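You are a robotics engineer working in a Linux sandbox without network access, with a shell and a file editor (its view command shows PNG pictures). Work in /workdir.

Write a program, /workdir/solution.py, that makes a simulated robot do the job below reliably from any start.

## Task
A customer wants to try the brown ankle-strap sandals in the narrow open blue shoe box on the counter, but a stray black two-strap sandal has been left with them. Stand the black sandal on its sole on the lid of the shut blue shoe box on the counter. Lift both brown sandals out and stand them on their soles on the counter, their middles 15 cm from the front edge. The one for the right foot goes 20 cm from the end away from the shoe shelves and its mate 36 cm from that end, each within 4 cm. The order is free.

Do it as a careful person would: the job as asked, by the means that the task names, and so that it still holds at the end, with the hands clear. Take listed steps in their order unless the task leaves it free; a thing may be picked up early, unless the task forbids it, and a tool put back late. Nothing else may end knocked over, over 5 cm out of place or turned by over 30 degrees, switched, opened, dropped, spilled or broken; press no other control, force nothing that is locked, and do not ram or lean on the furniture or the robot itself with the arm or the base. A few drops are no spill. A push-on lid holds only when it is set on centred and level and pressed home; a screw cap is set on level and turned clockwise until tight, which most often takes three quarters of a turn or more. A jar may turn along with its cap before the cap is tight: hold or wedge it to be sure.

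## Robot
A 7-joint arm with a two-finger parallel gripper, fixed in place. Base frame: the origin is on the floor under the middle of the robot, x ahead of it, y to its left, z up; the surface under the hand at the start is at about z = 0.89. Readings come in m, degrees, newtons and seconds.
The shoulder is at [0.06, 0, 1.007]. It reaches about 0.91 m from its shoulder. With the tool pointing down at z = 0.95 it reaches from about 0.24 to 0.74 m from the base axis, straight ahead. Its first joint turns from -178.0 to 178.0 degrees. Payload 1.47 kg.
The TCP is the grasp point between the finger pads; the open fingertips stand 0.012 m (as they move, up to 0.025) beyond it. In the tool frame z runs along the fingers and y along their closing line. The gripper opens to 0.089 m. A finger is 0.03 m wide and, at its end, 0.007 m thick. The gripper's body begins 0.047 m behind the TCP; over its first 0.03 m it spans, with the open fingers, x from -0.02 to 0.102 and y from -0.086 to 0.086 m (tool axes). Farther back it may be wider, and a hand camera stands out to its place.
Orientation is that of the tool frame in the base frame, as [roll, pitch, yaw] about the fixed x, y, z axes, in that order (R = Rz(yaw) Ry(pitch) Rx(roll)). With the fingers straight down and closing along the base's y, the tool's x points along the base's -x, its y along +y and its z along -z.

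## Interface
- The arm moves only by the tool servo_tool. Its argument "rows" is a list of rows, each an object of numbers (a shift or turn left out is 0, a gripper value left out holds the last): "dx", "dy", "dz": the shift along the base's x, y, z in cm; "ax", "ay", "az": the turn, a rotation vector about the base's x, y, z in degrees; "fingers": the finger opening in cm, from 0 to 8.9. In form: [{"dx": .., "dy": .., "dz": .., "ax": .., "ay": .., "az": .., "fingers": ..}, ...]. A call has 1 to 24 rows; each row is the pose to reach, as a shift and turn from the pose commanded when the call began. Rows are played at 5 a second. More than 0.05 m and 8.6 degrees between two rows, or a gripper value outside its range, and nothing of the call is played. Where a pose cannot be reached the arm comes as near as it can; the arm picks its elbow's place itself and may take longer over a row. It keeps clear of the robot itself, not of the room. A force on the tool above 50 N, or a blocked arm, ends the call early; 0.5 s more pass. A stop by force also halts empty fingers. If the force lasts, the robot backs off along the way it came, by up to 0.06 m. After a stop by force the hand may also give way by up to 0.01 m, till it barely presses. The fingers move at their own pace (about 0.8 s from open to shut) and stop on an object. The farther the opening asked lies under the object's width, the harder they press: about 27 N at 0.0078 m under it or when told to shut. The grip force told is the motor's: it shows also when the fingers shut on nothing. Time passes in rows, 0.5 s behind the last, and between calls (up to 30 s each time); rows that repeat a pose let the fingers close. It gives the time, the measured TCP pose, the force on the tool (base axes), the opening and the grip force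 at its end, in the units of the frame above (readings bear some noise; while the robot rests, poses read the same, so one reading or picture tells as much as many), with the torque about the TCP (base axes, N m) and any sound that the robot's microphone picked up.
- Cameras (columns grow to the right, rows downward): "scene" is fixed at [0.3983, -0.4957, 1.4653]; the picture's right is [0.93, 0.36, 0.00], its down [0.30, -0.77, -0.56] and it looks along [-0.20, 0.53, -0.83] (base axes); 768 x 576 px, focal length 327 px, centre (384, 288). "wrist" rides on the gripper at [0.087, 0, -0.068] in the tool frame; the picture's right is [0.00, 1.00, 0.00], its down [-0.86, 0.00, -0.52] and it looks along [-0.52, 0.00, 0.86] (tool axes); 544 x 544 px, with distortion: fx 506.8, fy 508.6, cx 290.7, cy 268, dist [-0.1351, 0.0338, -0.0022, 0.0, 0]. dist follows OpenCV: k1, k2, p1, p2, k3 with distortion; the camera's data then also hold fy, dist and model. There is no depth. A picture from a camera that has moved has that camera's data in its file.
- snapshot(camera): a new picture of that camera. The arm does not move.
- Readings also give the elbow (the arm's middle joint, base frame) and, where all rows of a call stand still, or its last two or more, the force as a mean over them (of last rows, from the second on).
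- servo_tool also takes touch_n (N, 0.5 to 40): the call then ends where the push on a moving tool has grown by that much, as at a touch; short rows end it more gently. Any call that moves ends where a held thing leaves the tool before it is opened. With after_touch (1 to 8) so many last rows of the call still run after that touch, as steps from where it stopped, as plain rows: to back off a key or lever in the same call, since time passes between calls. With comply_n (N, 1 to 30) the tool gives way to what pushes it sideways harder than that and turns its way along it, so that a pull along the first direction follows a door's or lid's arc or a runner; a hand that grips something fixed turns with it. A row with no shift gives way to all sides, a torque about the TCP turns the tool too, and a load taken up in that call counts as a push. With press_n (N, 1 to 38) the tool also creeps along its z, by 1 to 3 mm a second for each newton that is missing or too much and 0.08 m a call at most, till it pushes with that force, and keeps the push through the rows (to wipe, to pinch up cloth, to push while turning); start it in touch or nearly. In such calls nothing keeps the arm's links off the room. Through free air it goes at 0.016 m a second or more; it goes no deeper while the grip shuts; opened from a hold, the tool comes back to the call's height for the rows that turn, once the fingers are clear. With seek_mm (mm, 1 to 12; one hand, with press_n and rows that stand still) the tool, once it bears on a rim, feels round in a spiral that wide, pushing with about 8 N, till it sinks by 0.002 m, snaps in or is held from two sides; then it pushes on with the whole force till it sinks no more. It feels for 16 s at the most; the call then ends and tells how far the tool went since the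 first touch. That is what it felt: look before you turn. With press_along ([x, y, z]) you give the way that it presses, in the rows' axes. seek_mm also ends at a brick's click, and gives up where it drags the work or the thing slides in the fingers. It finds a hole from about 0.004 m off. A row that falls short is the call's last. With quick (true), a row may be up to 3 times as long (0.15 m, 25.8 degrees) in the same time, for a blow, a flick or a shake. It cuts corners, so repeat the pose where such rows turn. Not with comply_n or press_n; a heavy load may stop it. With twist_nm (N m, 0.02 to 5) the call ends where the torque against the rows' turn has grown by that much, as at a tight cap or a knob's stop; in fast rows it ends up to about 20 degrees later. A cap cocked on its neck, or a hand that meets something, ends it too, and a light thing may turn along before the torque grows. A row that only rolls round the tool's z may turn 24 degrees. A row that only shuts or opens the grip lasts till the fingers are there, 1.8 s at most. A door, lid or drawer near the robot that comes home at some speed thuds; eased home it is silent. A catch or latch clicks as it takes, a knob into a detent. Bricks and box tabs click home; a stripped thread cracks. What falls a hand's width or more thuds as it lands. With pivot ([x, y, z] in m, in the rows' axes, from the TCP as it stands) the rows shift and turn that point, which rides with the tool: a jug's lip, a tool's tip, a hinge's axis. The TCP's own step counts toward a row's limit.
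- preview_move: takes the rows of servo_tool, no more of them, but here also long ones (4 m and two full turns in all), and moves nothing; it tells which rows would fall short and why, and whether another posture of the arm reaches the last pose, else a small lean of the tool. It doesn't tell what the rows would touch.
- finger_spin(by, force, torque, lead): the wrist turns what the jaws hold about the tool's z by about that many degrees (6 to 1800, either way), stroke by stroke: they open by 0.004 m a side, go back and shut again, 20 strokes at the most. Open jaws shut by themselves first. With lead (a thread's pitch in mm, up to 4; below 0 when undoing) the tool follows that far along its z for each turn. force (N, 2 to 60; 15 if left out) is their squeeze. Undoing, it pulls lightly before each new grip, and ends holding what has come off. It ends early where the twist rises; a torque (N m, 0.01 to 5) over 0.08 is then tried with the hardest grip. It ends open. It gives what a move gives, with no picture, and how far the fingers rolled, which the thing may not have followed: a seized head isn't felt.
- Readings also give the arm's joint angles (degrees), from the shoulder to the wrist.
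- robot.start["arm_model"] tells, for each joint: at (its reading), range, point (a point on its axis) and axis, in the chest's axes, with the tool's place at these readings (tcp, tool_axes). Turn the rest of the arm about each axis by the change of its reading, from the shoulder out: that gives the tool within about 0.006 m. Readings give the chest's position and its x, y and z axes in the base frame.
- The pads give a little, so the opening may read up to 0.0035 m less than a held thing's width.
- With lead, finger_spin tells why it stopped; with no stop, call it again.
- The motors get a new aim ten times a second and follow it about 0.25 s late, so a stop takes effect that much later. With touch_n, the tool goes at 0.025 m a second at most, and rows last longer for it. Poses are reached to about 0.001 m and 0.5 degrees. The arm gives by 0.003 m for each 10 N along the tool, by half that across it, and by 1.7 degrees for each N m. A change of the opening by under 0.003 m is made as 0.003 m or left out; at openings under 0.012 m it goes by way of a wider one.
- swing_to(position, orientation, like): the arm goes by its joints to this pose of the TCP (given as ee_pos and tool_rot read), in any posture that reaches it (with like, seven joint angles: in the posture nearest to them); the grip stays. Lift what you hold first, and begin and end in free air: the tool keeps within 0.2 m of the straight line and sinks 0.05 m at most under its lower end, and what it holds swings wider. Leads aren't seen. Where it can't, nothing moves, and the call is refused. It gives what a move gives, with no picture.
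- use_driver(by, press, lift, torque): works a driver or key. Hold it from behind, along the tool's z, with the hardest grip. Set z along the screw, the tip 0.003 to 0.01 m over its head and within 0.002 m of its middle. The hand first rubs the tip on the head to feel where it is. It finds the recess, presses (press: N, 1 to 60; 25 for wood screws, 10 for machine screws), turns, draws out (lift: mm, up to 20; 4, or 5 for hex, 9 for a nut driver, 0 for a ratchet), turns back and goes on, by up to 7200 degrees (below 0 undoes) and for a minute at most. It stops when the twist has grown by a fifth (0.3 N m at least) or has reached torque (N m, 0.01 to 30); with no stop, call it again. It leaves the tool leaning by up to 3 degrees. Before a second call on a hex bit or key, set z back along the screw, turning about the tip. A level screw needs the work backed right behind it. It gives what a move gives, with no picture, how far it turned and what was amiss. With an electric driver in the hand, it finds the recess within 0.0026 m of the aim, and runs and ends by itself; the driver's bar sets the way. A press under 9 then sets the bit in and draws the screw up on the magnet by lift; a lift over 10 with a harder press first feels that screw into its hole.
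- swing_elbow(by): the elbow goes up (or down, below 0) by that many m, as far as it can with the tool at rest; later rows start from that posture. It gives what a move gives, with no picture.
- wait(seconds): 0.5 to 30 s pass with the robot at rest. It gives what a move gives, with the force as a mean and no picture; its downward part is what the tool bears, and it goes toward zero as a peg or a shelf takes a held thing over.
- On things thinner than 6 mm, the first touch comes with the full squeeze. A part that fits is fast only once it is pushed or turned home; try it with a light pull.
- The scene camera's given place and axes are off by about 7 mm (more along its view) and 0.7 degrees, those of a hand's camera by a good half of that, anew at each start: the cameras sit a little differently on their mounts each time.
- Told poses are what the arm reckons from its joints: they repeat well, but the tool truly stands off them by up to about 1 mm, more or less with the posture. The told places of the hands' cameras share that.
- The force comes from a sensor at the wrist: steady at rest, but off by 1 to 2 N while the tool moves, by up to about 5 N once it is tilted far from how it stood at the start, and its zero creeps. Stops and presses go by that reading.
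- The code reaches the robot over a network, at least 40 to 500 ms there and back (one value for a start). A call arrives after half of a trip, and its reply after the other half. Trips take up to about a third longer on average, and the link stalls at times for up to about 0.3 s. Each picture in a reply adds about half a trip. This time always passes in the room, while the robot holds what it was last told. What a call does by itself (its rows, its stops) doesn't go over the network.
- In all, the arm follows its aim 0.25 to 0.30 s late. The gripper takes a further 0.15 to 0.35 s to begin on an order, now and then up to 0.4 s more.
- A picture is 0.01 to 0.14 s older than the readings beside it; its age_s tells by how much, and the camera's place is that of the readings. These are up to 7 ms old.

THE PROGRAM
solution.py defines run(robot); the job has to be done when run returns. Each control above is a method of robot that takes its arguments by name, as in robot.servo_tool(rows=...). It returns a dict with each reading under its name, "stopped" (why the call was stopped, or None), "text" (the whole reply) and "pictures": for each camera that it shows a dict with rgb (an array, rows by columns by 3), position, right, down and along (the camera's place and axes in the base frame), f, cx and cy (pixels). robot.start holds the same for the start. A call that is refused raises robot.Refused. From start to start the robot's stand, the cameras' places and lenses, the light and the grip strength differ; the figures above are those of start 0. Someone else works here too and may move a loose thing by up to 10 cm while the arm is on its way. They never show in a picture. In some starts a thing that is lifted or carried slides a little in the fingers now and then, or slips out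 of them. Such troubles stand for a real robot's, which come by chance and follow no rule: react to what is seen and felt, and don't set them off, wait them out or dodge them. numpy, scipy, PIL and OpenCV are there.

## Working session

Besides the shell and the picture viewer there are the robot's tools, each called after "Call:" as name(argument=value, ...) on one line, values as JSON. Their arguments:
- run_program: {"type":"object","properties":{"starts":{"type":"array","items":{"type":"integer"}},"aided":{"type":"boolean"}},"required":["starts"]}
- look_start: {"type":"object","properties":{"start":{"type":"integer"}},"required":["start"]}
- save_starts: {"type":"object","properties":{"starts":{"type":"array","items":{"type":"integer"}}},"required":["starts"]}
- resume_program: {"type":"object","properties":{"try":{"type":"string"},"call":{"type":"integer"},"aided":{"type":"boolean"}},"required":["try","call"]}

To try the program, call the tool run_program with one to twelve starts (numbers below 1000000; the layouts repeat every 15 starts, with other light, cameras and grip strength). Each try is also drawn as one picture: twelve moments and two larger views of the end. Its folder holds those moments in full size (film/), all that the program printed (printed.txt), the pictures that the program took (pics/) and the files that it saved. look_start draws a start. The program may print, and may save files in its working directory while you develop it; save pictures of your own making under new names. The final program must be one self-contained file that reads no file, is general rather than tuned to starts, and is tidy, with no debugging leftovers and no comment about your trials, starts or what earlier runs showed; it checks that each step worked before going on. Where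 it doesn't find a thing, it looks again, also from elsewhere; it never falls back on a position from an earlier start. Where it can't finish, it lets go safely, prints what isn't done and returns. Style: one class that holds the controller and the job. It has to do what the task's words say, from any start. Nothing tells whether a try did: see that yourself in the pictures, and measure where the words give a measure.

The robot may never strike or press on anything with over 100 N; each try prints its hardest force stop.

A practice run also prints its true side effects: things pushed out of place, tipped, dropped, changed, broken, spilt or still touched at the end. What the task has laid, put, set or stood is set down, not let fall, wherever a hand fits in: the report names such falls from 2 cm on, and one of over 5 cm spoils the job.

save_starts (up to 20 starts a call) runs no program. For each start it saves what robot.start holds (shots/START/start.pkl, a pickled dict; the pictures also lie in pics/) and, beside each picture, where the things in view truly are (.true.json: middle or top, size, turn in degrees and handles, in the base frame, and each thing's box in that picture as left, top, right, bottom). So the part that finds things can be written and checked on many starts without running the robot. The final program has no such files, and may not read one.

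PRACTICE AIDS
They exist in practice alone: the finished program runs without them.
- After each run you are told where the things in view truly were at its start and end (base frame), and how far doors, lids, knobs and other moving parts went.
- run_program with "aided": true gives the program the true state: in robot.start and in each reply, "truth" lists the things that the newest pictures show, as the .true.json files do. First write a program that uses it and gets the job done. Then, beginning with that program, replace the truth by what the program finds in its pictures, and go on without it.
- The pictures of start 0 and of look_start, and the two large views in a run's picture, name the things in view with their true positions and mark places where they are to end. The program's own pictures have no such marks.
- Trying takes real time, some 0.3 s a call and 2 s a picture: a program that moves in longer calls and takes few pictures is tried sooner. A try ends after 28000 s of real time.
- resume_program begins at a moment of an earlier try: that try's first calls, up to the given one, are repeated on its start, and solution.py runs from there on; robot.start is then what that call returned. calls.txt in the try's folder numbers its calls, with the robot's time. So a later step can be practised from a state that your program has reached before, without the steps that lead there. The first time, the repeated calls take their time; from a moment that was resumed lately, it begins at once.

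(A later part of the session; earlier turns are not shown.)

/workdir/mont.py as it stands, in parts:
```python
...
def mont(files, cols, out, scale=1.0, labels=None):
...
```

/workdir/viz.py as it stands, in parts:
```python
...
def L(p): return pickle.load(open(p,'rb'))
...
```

```bash
cd /workdir && ls -la && cat base.py && cat e5.py
```

```text
total 78736
drwxr-xr-x  8 agent agent     4096 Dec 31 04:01 .
drwxr-xr-x 22 root  root      4096 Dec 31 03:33 ..
-rw-r--r--  1 agent agent     6717 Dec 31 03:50 base.py
-rw-r--r--  1 agent agent     1665 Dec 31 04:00 cal.pkl
-rw-r--r--  1 agent agent     3395 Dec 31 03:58 dev_cal.py
-rw-r--r--  1 agent agent     3073 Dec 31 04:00 dev_cal2.py
-rw-r--r--  1 agent agent     3067 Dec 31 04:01 dev_lab.py
-rw-r--r--  1 agent agent     3023 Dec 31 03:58 dev_shape.py
-rw-r--r--  1 agent agent      842 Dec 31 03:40 e1.py
-rw-r--r--  1 agent agent     1008 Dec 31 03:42 e2.py
-rw-r--r--  1 agent agent     1532 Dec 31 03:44 e3.py
-rw-r--r--  1 agent agent     1186 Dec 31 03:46 e4.py
-rw-r--r--  1 agent agent     3566 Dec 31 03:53 e5.py
-rw-r--r--  1 agent agent     1138 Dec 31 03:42 k1.py
-rw-r--r--  1 agent agent 80508180 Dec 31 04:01 labels.pkl
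-rw-r--r--  1 agent agent      638 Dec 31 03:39 mont.py
drwxr-xr-x  2 agent agent     4096 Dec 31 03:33 pics
drwxr-xr-x 22 agent agent     4096 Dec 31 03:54 runs
drwxr-xr-x 22 agent agent     4096 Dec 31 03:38 shots
-rw-r--r--  1 agent agent    10283 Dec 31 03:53 solution.py
drwxr-xr-x  2 agent agent     4096 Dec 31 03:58 src
drwxr-xr-x  3 agent agent     4096 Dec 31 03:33 start0
-rw-r--r--  1 agent agent      445 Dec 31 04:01 t.py
drwxr-xr-x  2 agent agent     4096 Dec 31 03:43 v
-rw-r--r--  1 agent agent     1541 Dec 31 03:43 viz.py
import numpy as np, cv2, pickle, time
from scipy.spatial.transform import Rotation as Rot
np.set_printoptions(precision=4, suppress=True, linewidth=160)
Z=np.array([0,0,1.0])
CAM_P=np.array([0.087,0,-0.068]); CAM_A=np.array([-0.5166,0,0.8562]); CAM_D=np.array([-0.8562,0,-0.5166]); CAM_R=np.array([0,1.0,0])
def unit(v): v=np.asarray(v,float); return v/np.linalg.norm(v)
def rot(ax,deg): return Rot.from_rotvec(unit(ax)*np.radians(deg)).as_matrix()
class Arm:
    def __init__(s,robot):
        s.r=robot; s.last=robot.start; s.n=0
        s.p,s.R=s.meas(); s.g=s.last['grip_width']
    def meas(s):
        return np.array(s.last['ee_pos'],float), Rot.from_euler('xyz',s.last['tool_rot'],degrees=True).as_matrix()
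    def path(s,poses,g=None,**kw):
        while poses:
            part,poses=poses[:24],poses[24:]
            rows=[]
            for p,R in part:
                d=(p-s.p)*100; a=np.degrees(Rot.from_matrix(R@s.R.T).as_rotvec())
                row=dict(dx=d[0],dy=d[1],dz=d[2],ax=a[0],ay=a[1],az=a[2])
                if g is not None: row['fingers']=g*100
                rows.append({k:float(v) for k,v in row.items()})
            s.last=s.r.servo_tool(rows=rows,**kw)
            s.p,s.R=part[-1]
            mp,mR=s.meas()
            err=np.linalg.norm(mp-s.p); ea=np.degrees(Rot.from_matrix(mR@s.R.T).magnitude())
            if s.last['stopped'] and 'as was asked' in s.last['stopped']: s.p,s.R=mp,mR; return False
            if s.last['stopped'] or err>0.006 or ea>2.5:
                print('  STOP',s.last['stopped'],'err',round(err,4),round(ea,1), [l for l in s.last['text'].split('\n') if 'reach' in l])
                s.p,s.R=mp,mR
                return False
        return True
    def move(s,p,R=None,g=None,step=0.04,astep=8,pivot=None,**kw):
        p=np.array(p,float); R=s.R if R is None else R
        rv=Rot.from_matrix(R@s.R.T).as_rotvec()
        n=int(max(1,np.ceil(np.linalg.norm(p-s.p)/step),np.ceil(np.degrees(np.linalg.norm(rv))/astep)))
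        poses=[]
        for k in range(1,n+1):
            Rk=Rot.from_rotvec(rv*k/n).as_matrix()@s.R
            if pivot is None: pk=s.p+(p-s.p)*k/n
            else:
                a=s.p+s.R@pivot; b=p+R@pivot
                pk=a+(b-a)*k/n-Rk@pivot
            poses.append((pk,Rk))
        return s.path(poses,g,**kw)
    def grip(s,g,n=1):
        return s.path([(s.p,s.R)]*n,g)
    def snap(s,name=None,cam='wrist'):
        r=s.r.snapshot(camera=cam); pic=r['pictures'][cam]
        if name:
            d=dict(pic); d['ee_pos']=s.last['ee_pos']; d['tool_rot']=s.last['tool_rot']; d['truth']=r.get('truth'); d['grip']=s.last['grip_width']
            pickle.dump(d,open(f'{name}.pkl','wb'))
        s.snapr=r
        return pic
    def say(s,t=''):
        l=s.last; print(t,'t',l['t'],l['ee_pos'],l['tool_rot'],'F',l['ft_force'],'T',l['torque'],'w',l['grip_width'],l['finger_force'],'q',l['joint angles'])
def view_pose(target,along,down,dist):
    a=unit(along); d=unit(np.array(down,float)-a*np.dot(down,a)); r=np.cross(d,a)
    R=np.c_[r,d,a]@np.linalg.inv(np.c_[CAM_R,CAM_D,CAM_A]); R=Rot.from_matrix(R).as_matrix()
    return np.array(target)-a*dist-R@CAM_P, R
def tool(z,x):
    z=unit(z); x=unit(np.array(x,float)-z*np.dot(x,z)); return np.c_[x,np.cross(z,x),z]
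U=unit([1,1,0]); V=unit([1,-1,0])
def find(tr,name): return [t for t in tr if name in t['name']]
class Kin:
    def __init__(s,start):
        m=start['arm_model']; C=np.array(start['chest axes']).T; o=np.array(start['chest position'])
        s.q0=np.radians(m['at']); s.lim=np.radians(m['range'])
        s.pt=np.array(m['point'])@C.T+o; s.ax=np.array([unit(a) for a in m['axis']])@C.T
        s.p0=C@np.array(m['tcp'])+o; s.R0=Rot.from_matrix(C@np.array(m['tool_axes']).T).as_matrix()
    def fk(s,q):
        R=np.eye(3); t=np.zeros(3); pts=[]; axs=[]
        Rs=Rot.from_rotvec(s.ax*(q-s.q0)[:,None]).as_matrix()
        for i in range(7):
            pts.append(R@s.pt[i]+t); axs.append(R@s.ax[i])
            t=t+R@(s.pt[i]-Rs[i]@s.pt[i]); R=R@Rs[i]
        return R@s.p0+t,R@s.R0,np.array(pts),np.array(axs)
    def ik(s,p,R,q,iters=80,pull=0.1):
        q=q.copy(); lo=s.lim[:,0]+0.1; hi=s.lim[:,1]-0.1; lo[3]=0.35
        for it in range(iters):
            pp,RR,pts,axs=s.fk(q)
            e=np.r_[p-pp,0.3*Rot.from_matrix(R@RR.T).as_rotvec()]
            J=np.r_[np.cross(axs,pp-pts).T,0.3*axs.T]
            Ji=J.T@np.linalg.inv(J@J.T+1e-4*np.eye(6))
            mid=(lo+hi)/2; g=-((q-mid)/((hi-lo)/2))**3; g[2]-=0.3*q[2]
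            dq=Ji@e+(pull if it<iters-10 else 0)*(np.eye(7)-Ji@J)@g
            dq*=min(1,0.3/max(abs(dq).max(),1e-9)); q=np.clip(q+dq,lo,hi)
        return q,np.linalg.norm(e)
    def best(s,p,R,n=12):
        rng=np.random.default_rng(0); out=[]
        for k in range(n):
            q=np.radians([np.degrees(np.arctan2(p[1],p[0]))+rng.uniform(-40,40),rng.uniform(-20,30),rng.uniform(-40,40),80,rng.uniform(-120,120),rng.uniform(0,100),rng.uniform(-150,150)])
            q,e=s.ik(p,R,q)
            if e<1e-3: out.append(q)
        out.sort(key=lambda q:np.sum(((q-s.lim.mean(1))/np.diff(s.lim)[:,0]*2)**4)+0.1*q[2]**2)
        return out
def rpy(R): return [float(v) for v in Rot.from_matrix(R).as_euler('xyz',degrees=True)]
def swing(a,K,p,R):
    qs=K.best(p,R,6)
    if not qs: print('no ik',p); return False
    try: a.last=a.r.swing_to(position=[float(v) for v in p],orientation=rpy(R),like=[float(v) for v in np.degrees(qs[0])])
    except a.r.Refused as e: print('refused',e); return False
    a.p,a.R=a.meas(); return True
START0={'arm_model': {'at': [-56.84, -18.51, -0.82, 93.37, -0.31, 105.13, 122.3], 'range': [[-175.0, 175.0], [-116.0, 118.0], [-175.0, 175.0], [-3.0, 181.0], [-175.0, 175.0], [-95.0, 178.0], [-175.0, 175.0]], 'point': [[0.06, 0.0, 0.0], [0.06, 0.0, 0.0], [0.0091, 0.0779, 0.2778], [0.0357, 0.0358, 0.2945], [0.2013, -0.2267, 0.4587], [0.2013, -0.2267, 0.4587], [0.2419, -0.291, 0.3617]], 'axis': [[0.0, 0.0, 1.0], [0.8371, 0.547, 0.0], [-0.1736, 0.2658, 0.9483], [0.8445, 0.5356, 0.0045], [0.516, -0.8158, 0.2611], [0.8452, 0.5344, -0.0007], [-0.0006, -0.0004, -1.0]], 'slides': [False, False, False, False, False, False, False], 'tcp': [0.2418, -0.2911, 0.212], 'tool_axes': [[-1.0, 0.0, 0.0006], [0.0, 1.0, -0.0004], [-0.0006, -0.0004, -1.0]]}, 'chest axes': [[1.0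, 0.0002, 0.0], [-0.0002, 1.0, 0.0], [0.0, 0.0, 1.0]], 'chest position': [0.0, -0.0001, 1.0071]}
O0=np.array([-0.0917,-0.544,0.89])
def W(u,v,h): return O0+u*U+v*V+h*Z
def tr_print(a,name='sandal'):
    for t in a.snapr.get('truth') or []:
        if name in t['name'] and 'box' not in t['name']:
            c=np.array(t['centre'])-O0; print('   T',t['name'][:6],np.array([c@U,c@V,c[2]]),t['yaw'],t['tilt'])
import builtins
def print(*a): builtins.print(*a,file=open('log.txt','a'))
def run(robot):
    global O0
    a=Arm(robot); K=Kin(robot.start)
    tr=robot.start['truth']; known={}
    def upd(tr,tag):
        for t in tr or []:
            if 'centre' not in t: continue
            nm=t['name']; c=np.array(t['centre'])
            if 'walnut' in nm: continue
            if nm in known and np.linalg.norm(np.array(known[nm]['centre'])-c)>0.008 and 'black' not in nm: print('  MOVED',tag,nm,known[nm]['centre'],known[nm].get('yaw'),c,t.get('yaw'))
            known[nm]=t
        out=[]
        for t in tr or []:
            if 'strap sandal' in t['name']:
                c=np.array(t['centre'])-O0; out.append('%s %.3f %.3f %.3f y%d t%d'%(t['name'][0],c@U,c@V,c[2],t['yaw'],t['tilt']))
        print(tag,a.last['t'],'w',a.last['grip_width'],a.last['finger_force'],'Fz',a.last['ft_force'][2],' | '.join(out))
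    def S(n): a.snap(n); upd(a.snapr.get('truth'),n)
    k=[t for t in tr if 'black two' in t['name']][0]
    O0=np.array(k['centre'])-0.61*U-0.19*V; O0[2]=0.89
    upd(tr,'start')
    for i,az in enumerate((-80,-50,-20,10)):
        d=np.array([np.cos(np.radians(az)),np.sin(np.radians(az)),0])
        p,R=view_pose(0.6*d+0.89*Z,-Z+0.25*d,-d,0.54)
        if i==0: swing(a,K,p,R)
        else: a.move(p,R)
        S(f's{i}')
    c=W(.61,.19,.1)
    a.move(*view_pose(c,-Z+0.3*U,-V,0.33)); S('k0')
    a.move(*view_pose(c,-Z-0.3*U,-V,0.33)); S('k1')
    k=known['black two-strap sandal']; y=np.radians(k['yaw']); f=np.array([np.cos(y),np.sin(y),0])
    R=tool(-Z+0.0*V,f); g=np.array(k['centre'])+0.005*f-0.002*Z
    swing(a,K,g+0.08*Z,R); S('k2')
    k=known['black two-strap sandal']; y=np.radians(k['yaw']); f=np.array([np.cos(y),np.sin(y),0])
    R=tool(-Z+0.0*V,f); g=np.array(k['centre'])+0.005*f-0.002*Z
    a.move(g+0.08*Z,R); a.move(g,step=0.005,touch_n=5); a.grip(0); upd(a.last['truth'],'shut')
    a.move(g+0.03*Z,step=0.02); S('k3')
    l=np.array(known['168 by 300 mm shoe box lid']['centre'])+0.038*Z-0.055*V-0.02*U
    a.move(l+0.03*Z); upd(a.last['truth'],'over'); a.move(l+0.03*Z,tool(-Z,V)); S('k4')
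    a.move(l-0.01*Z,step=0.004,touch_n=4); a.grip(0.089); a.move(a.p+0.1*Z); upd(a.last['truth'],'set')
    a.move(*view_pose(l,-Z+0.3*U,-V,0.33)); S('k5')
    for nm,sg,ug in (('A',1,0.36),('B',-1,0.2)):
        b=known['harbour sandal box']; c=np.array(b['centre']); y=np.radians(b['yaw']); bu=-np.array([np.cos(y),np.sin(y),0]); bv=np.cross(bu,Z)
        if bu@U<0: bu,bv=-bu,-bv
        swing(a,K,*view_pose(c,-Z-0.1*sg*U,-V,0.34)); S(nm+'a')
        a.move(*view_pose(c,-Z-0.5*sg*U,-V,0.34)); S(nm+'b')
        n=sg*bu; r=np.radians(18)
        R=tool(-Z*np.cos(r)-n*np.sin(r),(-Z*np.sin(r)+n*np.cos(r)))
        g=c-n*0.0675-0.0575*bv+0.028*Z+n*0.033
        swing(a,K,g-0.1*R[:,2],R); S(nm+'0')
        a.grip(0.065)
        a.move(g,step=0.005,touch_n=4); a.grip(0); upd(a.last['truth'],'shut')
        a.move(g+0.11*Z,step=0.015); S(nm+'1')
        Q=rot(np.cross(n,Z),80)
        p=W(ug,0.14-0.0575,0.04)-n*0.035
        a.move(W(0.42,0.085,0.19),None); upd(a.last['truth'],'carry')
        a.move(p+0.07*Z,Q@R); S(nm+'2')
        a.move(p-0.02*Z,step=0.004,touch_n=4); upd(a.last['truth'],'touch')
        a.grip(0.065)
        a.move(a.p-0.03*a.R[:,2]+0.03*Z); a.move(a.p+0.14*Z); upd(a.last['truth'],'set')
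        a.grip(0.089)
    swing(a,K,*view_pose(W(0.28,0.15,0),-Z,-V,0.42)); S('e0')
    a.move(*view_pose(W(0.28,0.15,0),-Z+0.6*V,-V,0.38)); S('e1')
    a.move(*view_pose(W(0.28,0.15,0),-Z+0.5*U,-V,0.38)); S('e2')
```

```bash
cd /workdir && cat dev_shape.py && cat dev_cal.py && cat dev_cal2.py && cat dev_lab.py && cat viz.py && cat mont.py
```

```text
from viz import *
from types import SimpleNamespace as NS
OUT=np.array([(-.5,-.012,-.012),(-.485,.032,-.052),(-.445,.071,-.089),(-.405,.093,-.107),(-.324,.109,-.115),(-.243,.115,-.115),(-.162,.121,-.109),(-.081,.130,-.101),(0,.140,-.105),(.081,.152,-.126),(.162,.160,-.150),(.243,.156,-.162),(.324,.134,-.160),(.405,.091,-.138),(.445,.055,-.115),(.485,0,-.073),(.5,-.04,-.04)])
def grids(kind,P,step=0.004):
    L=P['L']; n=int(L/step)
    s=-.5*np.cos(np.linspace(0,np.pi,n))*0.35+0.65*np.linspace(-.5,.5,n)
    x=s*L; lat=np.interp(s,OUT[:,0],OUT[:,1])*L*P['ws']; med=np.interp(s,OUT[:,0],OUT[:,2])*L*P['ws']
    top=np.interp(s,[-.25,.1,.3,.5],[P['zh'],P['zf'],P['zf'],P['zt']]); bot=np.interp(s,[.3,.5],[0,P['zt']-P['zf']])
    t=np.linspace(0,1,int(.065/step))[None,:,None]
    G=[]
    inset=np.minimum(.0015,(lat-med)/2)
    a=np.c_[x,med+inset,top][:,None]; b=np.c_[x,lat-inset,top][:,None]; G.append(('bed',a+(b-a)*t,False))
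    a=np.c_[x,lat,bot][:,None]; b=np.c_[x,med,bot][:,None]; G.append(('under',a+(b-a)*t,False))
    t=np.linspace(0,1,4)[None,:,None]
    a=np.c_[np.r_[x,x[::-1]],np.r_[med,lat[::-1]],np.r_[bot,bot[::-1]]][:,None]; b=a.copy(); b[:,0,2]=np.r_[top,top[::-1]]
    G.append(('edge',a+(b-a)*t,False))
    for k in P['straps']:
        x0,w,yl,ym,h0,h1,sk,ex=[P[k+q] for q in ('x','w','l','m','h0','h1','sk','ex')]
        th=np.linspace(0,np.pi,int(.12/step))[:,None]; t=np.linspace(0,1,int(w/step)+1)[None]
        y=(yl+ym)/2+(yl-ym)/2*np.sign(np.cos(th))*abs(np.cos(th))**ex+0*t
        z=P['zf']+(h0+(h1-h0)*t-P['zf'])*np.sin(th)**ex
        G.append(('strap',np.stack([x0+(t-.5)*w-sk*y,y,z],-1),True))
    if kind=='brown':
        th=np.linspace(0,2*np.pi,int(.22/step))[:,None]; t=np.linspace(-.5,.5,3)[None]
        G.append(('strap',np.stack([P['rx']+P['ra']*np.cos(th)+0*t,P['ry']+P['rb']*np.sin(th)+0*t,P['rz']+P['rs']*np.cos(th)+.009*t],-1),True))
        u=np.linspace(0,1,10)[:,None]
        for sg in (1,-1):
            G.append(('strap',np.stack([P['px']+(P['px1']-P['px'])*u+.011*t,P['ry']+sg*(.029+(P['rb']-.029)*u)+0*t,.012+(P['rz']-.012)*u+0*t],-1),True))
    return G
BR=dict(L=.249,ws=1,zh=.015,zf=.009,zt=.010,straps='a',ax=.059,aw=.036,al=.039,am=-.040,ah0=.040,ah1=.034,ask=.07,aex=.85,rx=-.0775,ry=-.001,ra=.04,rb=.028,rz=.046,rs=.0015,px=-.066,px1=-.083)
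BK=dict(L=.235,ws=1,zh=.014,zf=.009,zt=.010,straps='ab',ax=.056,aw=.031,al=.038,am=-.038,ah0=.038,ah1=.033,ask=.07,aex=.85,bx=.006,bw=.035,bl=.035,bm=-.025,bh0=.051,bh1=.047,bsk=.05,bex=.85)
def draw(pic,G,p,R,sc=2,mir=1,im=None):
    if im is None: im=cv2.resize(np.ascontiguousarray(pic['rgb'][...,::-1]),None,fx=sc,fy=sc,interpolation=cv2.INTER_CUBIC); im=(255*(im/255.)**0.75).astype(np.uint8)
    for nm,g,_ in G:
        if nm=='edge': continue
        for line in (g[:,0],g[:,-1]):
            uv=(proj(pic,(line*[1,mir,1])@R.T+p)+.5)*sc-.5
            cv2.polylines(im,[np.round(uv*16).astype(np.int32)],False,{'bed':(0,255,0),'under':(255,128,0),'strap':(0,255,255)}[nm],1,cv2.LINE_AA,4)
    return im
from dev_shape import *
import glob
from scipy.ndimage import map_coordinates
from scipy.optimize import least_squares
def corrected(pic,e):
    p,R=tp(pic); d=dict(pic); Q=R@Rot.from_rotvec(e[3:]).as_matrix()@R.T
    d['position']=pic['position']+R@e[:3]
    for k in ('right','down','along'): d[k]=Q@pic[k]
    return d
def nominal(pic):
    d=dict(pic); d['position']=np.array([.087,.0005,-.0684]); d['along']=CAM_A; d['down']=CAM_D; d['right']=CAM_R; d['ee_pos']=[0,0,0]; d['tool_rot']=[0,0,0]; return d
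def finger_edges(g,w=.089):
    xa,xb,zt,xc,zc,t0,t1=g; h=w/2; S=[]
    for s in (-1,1):
        S+=[((xa,s*h,zt),(xb+.003,s*h,zt)),((xb,s*h,zt-.003),(xb,s*h,zt-.02)),((xc,s*(h+.0035),zc),(xc,s*(h+.0065),zc)),((xc,s*(h+t1),zc-.0015),(xc,s*(h+t1),zc-.006))]
    S=np.array(S); t=np.linspace(0,1,12)[None,:,None]
    return (S[:,:1]+(S[:,1:]-S[:,:1])*t).reshape(-1,3), np.repeat(S[:,1]-S[:,0],12,0)
def measure(pic,P,T,rng,inside):
    uv=proj(pic,P); t=proj(pic,P+T*1e-3)-uv; n=np.c_[-t[:,1],t[:,0]]/np.linalg.norm(t,axis=1)[:,None]
    n*=np.sign(np.sum(n*(uv-inside),1))[:,None]
    g=cv2.GaussianBlur(pic['rgb'].astype(np.float32).mean(2),(0,0),.8)
    s=np.arange(-rng,rng+.01,.25); q=uv[:,None]+s[None,:,None]*n[:,None]
    v=map_coordinates(g,[q[...,1],q[...,0]],order=3,mode='nearest'); d=np.gradient(v,axis=1)
    k=d.argmax(1); return uv+s[k,None]*n,n,d.max(1)
if __name__=='__main__':
    runs=sorted(glob.glob('runs/006_*')+glob.glob('runs/007_*'),key=lambda s:int(s.split('start')[1]))
    g=np.array([.011,-.014,.011,.015,.0118,0,.0075]); N=len(runs); E=np.zeros((N,6))
    pics=[nominal(L(r+'/s1.pkl')) for r in runs]
    for it,rng in enumerate((14,6,3)):
        M=[]
        for pic,e in zip(pics,E):
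            P,T=finger_edges(g,pic['grip']); c=corrected(pic,e)
            ins=proj(c,np.c_[0*P[:,0],np.sign(P[:,1])*.047,0*P[:,0]-.005]); M.append(measure(c,P,T,rng,ins))
        def res(x):
            out=[]
            for pic,e,(q,n,w) in zip(pics,x[7:].reshape(N,6),M):
                P,T=finger_edges(x[:7],pic['grip']); out+= [np.sum((proj(corrected(pic,e),P)-q)*n,1)*(w>1.5),e[:3]/.002,e[3:]/.004]
            return np.concatenate(out+[(x[:7]-g)/.002])
        r=least_squares(res,np.r_[g,E.ravel()],loss='soft_l1',x_scale=.001); g=r.x[:7]; E=r.x[7:].reshape(N,6); print(g,np.sqrt(np.mean(r.fun**2)),np.median(abs(r.fun)))
    print((E*[1e3,1e3,1e3,57,57,57]).round(1))
    pickle.dump((g,dict(zip(runs,E))),open('cal.pkl','wb'))
    # check with lid edges
    for run,e in zip(runs,E):
        out=[]
        for ee in (0*e,e):
            obs=[]; 
            names=('s2','k5'); pcs=[corrected(L(f'{run}/{n}.pkl'),ee) for n in names]
            c=np.array(find(pcs[0]['truth'],'lid')[0]['centre']); c[2]=.988
            C=[c+a*.0875*U+b*.1535*V for a,b in ((1,1),(1,-1),(-1,-1),(-1,1))]
            t=np.linspace(.05,.95,30)[:,None]; P=np.vstack([C[i]+(C[(i+1)%4]-C[i])*t for i in range(4)]); T=np.repeat([C[(i+1)%4]-C[i] for i in range(4)],30,0)
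            pc=pcs[1]; uv=proj(pc,P); ok=(uv>10).all(1)&(uv<534).all(1)
            lum=dict(pc); q,n,w=measure(pc,P,T,9,proj(pc,c)[None]); 
            d=np.sum((q-uv)*n,1)*((P-pc['position'])@pc['along'])/507*1e3
            out.append([np.median(d[i*30:i*30+30][(ok&(w>2))[i*30:i*30+30]]) if (ok&(w>2))[i*30:i*30+30].sum()>8 else np.nan for i in range(4)])
        print(run[5:],np.round(out,1).ravel())
from dev_cal import *
def cem(score,sig,rounds=25,n=120,seed=0):
    rng=np.random.default_rng(seed); m=np.zeros(len(sig)); C=np.diag(np.array(sig)**2.)
    for k in range(rounds):
        X=rng.multivariate_normal(m,C,n,method='eigh'); X[0]=m; s=score(X); top=X[np.argsort(-s)[:n//6]]
        d=top-m; m=top.mean(0); C=.35*C+.65*d.T@d/len(d)
    return m
def outline(w,dx=0,dz=0):
    h=w/2; P=[]
    poly=np.array([(.0135,0,.0117),(-.0125,0,.0115),(-.0138,0,.0065),(-.0142,0,-.0095),(.015,.002,.0122),(.015,.007,.0122),(.015,.0078,.0100),(.015,.008,.002)])+[dx,h,dz]
    t=np.linspace(.1,.9,10)[:,None]; T=[]; I=[]
    for s in (-1,1):
        for a,b in ((0,1),(2,3),(4,5),(6,7)):
            P.append((poly[a]+(poly[b]-poly[a])*t)*[1,s,1]); T.append(np.tile((poly[b]-poly[a])*[1,s,1],(10,1))); I.append(np.tile([0,s*(h+.003),-.005],(10,1)))
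    return np.vstack(P),np.vstack(T),np.vstack(I)
def calib(pics,dx=0,dz=0):
    g=np.max([cv2.GaussianBlur(p['rgb'].astype(np.float32).mean(2),(0,0),.7) for p in pics],0); pic=nominal(pics[0])
    P,T,I=outline(pic['grip'],dx,dz); uv=proj(pic,P); t=proj(pic,P+T*1e-3)-uv; n=np.c_[-t[:,1],t[:,0]]/np.linalg.norm(t,axis=1)[:,None]; n*=np.sign(np.sum(n*(uv-proj(pic,I)),1))[:,None]
    e=np.zeros(6); c=pic['position']; S=np.array([.003]*3+[.005]*3)
    for blur in (8,3,1):
        im=cv2.GaussianBlur(np.log(g+20),(0,0),blur)
        def score(X):
            X=X+e; Q=np.einsum('bji,bnj->bni',Rot.from_rotvec(X[:,3:]).as_matrix(),P-c-X[:,None,:3])+c; q=proj(pic,Q)
            f=lambda q:map_coordinates(im,[q[...,1],q[...,0]],order=1,mode='nearest')
            return (f(q+n*blur)-f(q-n*blur)).mean(1)-.003*((X/S)**2).sum(1)
        e=e+cem(score,S*blur/8)
    return e,score(np.zeros((1,6)))[0]
def lidcheck(run,e):
    pc=corrected(L(f'{run}/k5.pkl'),e); out=[]
    for nm in ('s2','k5'):
        pc=corrected(L(f'{run}/{nm}.pkl'),e)
        c=np.array(find(L(f'{run}/k5.pkl')['truth'],'lid')[0]['centre']); c[2]=.988
        C=[c+a*.0875*U+b*.1535*V for a,b in ((1,1),(1,-1),(-1,-1),(-1,1))]
        t=np.linspace(.05,.95,30)[:,None]; P=np.vstack([C[i]+(C[(i+1)%4]-C[i])*t for i in range(4)]); T=np.repeat([C[(i+1)%4]-C[i] for i in range(4)],30,0)
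        uv=proj(pc,P); ok=(uv>10).all(1)&(uv<534).all(1)
        q,n,w=measure(pc,P,T,9,proj(pc,c)[None]); d=np.sum((q-uv)*n,1)*((P-pc['position'])@pc['along'])/507*1e3
        out+=[np.median(d[i*30:i*30+30][(ok&(w>2))[i*30:i*30+30]]) if (ok&(w>2))[i*30:i*30+30].sum()>8 else np.nan for i in range(4)]
    return np.array(out)
RUNS=sorted(glob.glob('runs/006_*')+glob.glob('runs/007_*'),key=lambda s:int(s.split('start')[1]))
if __name__=='__main__':
    E=[];A=[];B=[]
    for r in RUNS:
        e,s=calib([L(f'{r}/s{i}.pkl') for i in range(4)]); E.append(e); A.append(lidcheck(r,0*e)); B.append(lidcheck(r,e))
        print(r[9:],(e*[1e3,1e3,1e3,57,57,57]).round(1),round(s,2),B[-1].round(1))
    print(np.mean(E,0)*1e3,np.std(E,0)*1e3); print(np.nanmean(A,0),np.nanstd(A,0)); print(np.nanmean(B,0),np.nanstd(B,0))
    pickle.dump(dict(zip(RUNS,E)),open('cal.pkl','wb'))
from dev_cal2 import *
E=pickle.load(open('cal.pkl','rb'))
CL=['other','wood','bed','kbed','strap','black','blue','lining','edge','under','skip']
def face(a,b,c,step=.01):
    a,b,c=map(np.array,(a,b,c)); s=np.linspace(0,1,max(2,int(np.linalg.norm(b-a)/step)))[:,None,None]; t=np.linspace(0,1,max(2,int(np.linalg.norm(c-a)/step)))[None,:,None]
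    return a+(b-a)*s+(c-a)*t
def boxg(hx,hy,h,opn):
    G=[]; C=[(hx,hy),(-hx,hy),(-hx,-hy),(hx,-hy)]
    for i in range(4):
        a,b=C[i],C[(i+1)%4]; G.append(('blue' if i%2 else 'skip',face((*a,0),(*b,0),(*a,h))))
        if opn:
            a=np.array(a)-.002*np.sign(a); b=np.array(b)-.002*np.sign(b)
            G.append(('blue',face((*b,h-.012),(*a,h-.012),(*b,h)))); G.append(('lining',face((*b,0),(*a,0),(*b,h-.012))))
    G.append(('lining' if opn else 'blue',face((-hx,-hy,.002 if opn else h),(hx,-hy,.002 if opn else h),(-hx,hy,.002 if opn else h))))
    return G
def world(pic,O):
    Q=[]
    def add(G,p,R,mir=1):
        for nm,g,*two in G:
            g=(g*[1,mir,1])@R.T+p; q=np.stack([g[:-1,:-1],g[1:,:-1],g[1:,1:],g[:-1,1:]],2).reshape(-1,4,3)
            if not two:
                n=np.cross(q[:,1]-q[:,0],q[:,3]-q[:,0]); q=q[np.sum(n*(pic['position']-q[:,0]),1)>0]
            Q.extend((CL.index(nm),x) for x in q)
    RB=np.c_[U,-V,Z]
    add(boxg(.073,.15,.1,1),O+.61*U+.19*V,RB); add(boxg(.0875,.1535,.098,0),O+.849*U+.19*V,RB)
    for t in pic['truth']:
        if 'strap sandal' not in t['name']: continue
        c=np.array(t['centre']); u=(c-O)@U; R=rot(Z,t['yaw'])
        if 'black' in t['name']:
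            add([({'bed':'kbed'}.get(n,'black'),g,1) for n,g,_ in grids('black',BK)],c-.0255*Z,R)
        else:
            mir=1 if .28<u<.61 else -1
            if t['tilt']>45: R=R@rot([1,0,0],88*mir)@rot(Z,4.4*mir)
            add(grids('brown',BR),c-.026*R[:,2],R,mir)
    return Q
def labels(pic,O):
    lab=np.zeros((544,544),np.uint8)
    g=face(O+.01*U+.04*V,O+.52*U+.04*V,O+.01*U+.26*V); g2=face(O+.52*U+.04*V,O+1.1*U+.04*V,O+.52*U+.33*V)
    Q=world(pic,O); Q.sort(key=lambda x:-np.linalg.norm(x[1].mean(0)-pic['position']))
    Q=[(1,x) for gg in (g,g2) for x in np.stack([gg[:-1,:-1],gg[1:,:-1],gg[1:,1:],gg[:-1,1:]],2).reshape(-1,4,3)]+Q
    A=np.array([x[1] for x in Q]); d=(A-pic['position']); z=d@pic['along']; ok=(z>.03).all(1)&(np.linalg.norm(d,axis=2)/np.maximum(z,1e-3)<1.5).all(1); uv=proj(pic,A)
    for (c,_),q,o in zip(Q,uv,ok):
        if o: cv2.fillConvexPoly(lab,np.round(q*16).astype(np.int32),c,8,4)
    k=np.ones((7,7),np.uint8); lab[cv2.dilate(lab,k)!=cv2.erode(lab,k)]=10
    lab[320:,:130]=10; lab[320:,435:]=10
    return lab
def origin(run):
    t=find(L(f'{run}/k0.pkl')['truth'],'harbour')[0]; O=np.array(t['centre'])-.61*U-.19*V; O[2]=.89; return O
if __name__=='__main__':
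    D={}
    for r in RUNS:
        O=origin(r); D[r]={}
        for n in ('s0','s1','s2','s3','k0','k1','k2','k5','Aa','Ab','A0','Ba','Bb','B0','e0','e1','e2'):
            pic=corrected(L(f'{r}/{n}.pkl'),E[r]); D[r][n]=labels(pic,O)
    pickle.dump(D,open('labels.pkl','wb'))
from base import *
from mont import mont
def L(p): return pickle.load(open(p,'rb'))
def proj(pic,P):
    P=np.asarray(P,float)-pic['position']; z=P@pic['along']; x=P@pic['right']/z; y=P@pic['down']/z
    if 'dist' in pic:
        k1,k2,p1,p2,k3=pic['dist']; r2=x*x+y*y; f=1+k1*r2+k2*r2*r2+k3*r2**3
        x,y=x*f+2*p1*x*y+p2*(r2+2*x*x), y*f+p1*(r2+2*y*y)+2*p2*x*y
    return np.stack([pic['f']*x+pic['cx'],pic.get('fy',pic['f'])*y+pic['cy']],-1)
def ortho(pic,o,ea,eb,ra,rb,res=0.0005,grid=0.02):
    a=np.arange(ra[0],ra[1],res); b=np.arange(rb[0],rb[1],res)
    P=o+a[None,:,None]*ea+b[:,None,None]*eb
    uv=proj(pic,P).astype(np.float32)
    im=cv2.remap(np.ascontiguousarray(pic['rgb'][...,::-1]),uv[...,0],uv[...,1],cv2.INTER_CUBIC)
    if grid:
        ov=im.copy()
        for g in np.arange(np.ceil(ra[0]/grid),ra[1]/grid):
            x=int(round((g*grid-ra[0])/res)); cv2.line(ov,(x,0),(x,len(b)),(0,255,0) if g else (0,0,255),1); cv2.putText(im,'%d'%round(g*grid*100),(x+2,12),0,0.4,(0,255,255)); cv2.putText(ov,'%d'%round(g*grid*100),(x+2,12),0,0.4,(0,255,255))
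        for g in np.arange(np.ceil(rb[0]/grid),rb[1]/grid):
            y=int(round((g*grid-rb[0])/res)); cv2.line(ov,(0,y),(len(a),y),(0,255,0) if g else (0,0,255),1); cv2.putText(im,'%d'%round(g*grid*100),(2,y-2),0,0.4,(0,255,255)); cv2.putText(ov,'%d'%round(g*grid*100),(2,y-2),0,0.4,(0,255,255))
        im=cv2.addWeighted(im,0.7,ov,0.3,0)
    return im
def tp(pic): return np.array(pic['ee_pos']),Rot.from_euler('xyz',pic['tool_rot'],degrees=True).as_matrix()
import sys, cv2, numpy as np
def mont(files, cols, out, scale=1.0, labels=None):
    ims=[cv2.imread(f) if isinstance(f,str) else f for f in files]
    h=max(i.shape[0] for i in ims); w=max(i.shape[1] for i in ims)
    rows=(len(ims)+cols-1)//cols
    M=np.zeros((rows*h,cols*w,3),np.uint8)
    for k,i in enumerate(ims):
        i=i.copy()
        if labels: cv2.putText(i,str(labels[k]),(5,25),0,0.8,(0,255,255),2)
        M[(k//cols)*h:(k//cols)*h+i.shape[0],(k%cols)*w:(k%cols)*w+i.shape[1]]=i
    if scale!=1: M=cv2.resize(M,None,fx=scale,fy=scale,interpolation=cv2.INTER_AREA if scale<1 else cv2.INTER_CUBIC)
    cv2.imwrite(out,M)
```

```bash
cd /workdir && cat > t.py <<'E'
from viz import *
r='runs/007_start8'
names=['s0','s1','s2','s3','k0','k1','k2','k3','k5','Aa','Ab','A0','A1','A2','Ba','B0','e0','e1','e2','k4']
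mont([np.ascontiguousarray(L(f'{r}/{n}.pkl')['rgb'][...,::-1]) for n in names],5,'v/a.png',0.7,names)
E
python t.py
```

```text
(no output)
```

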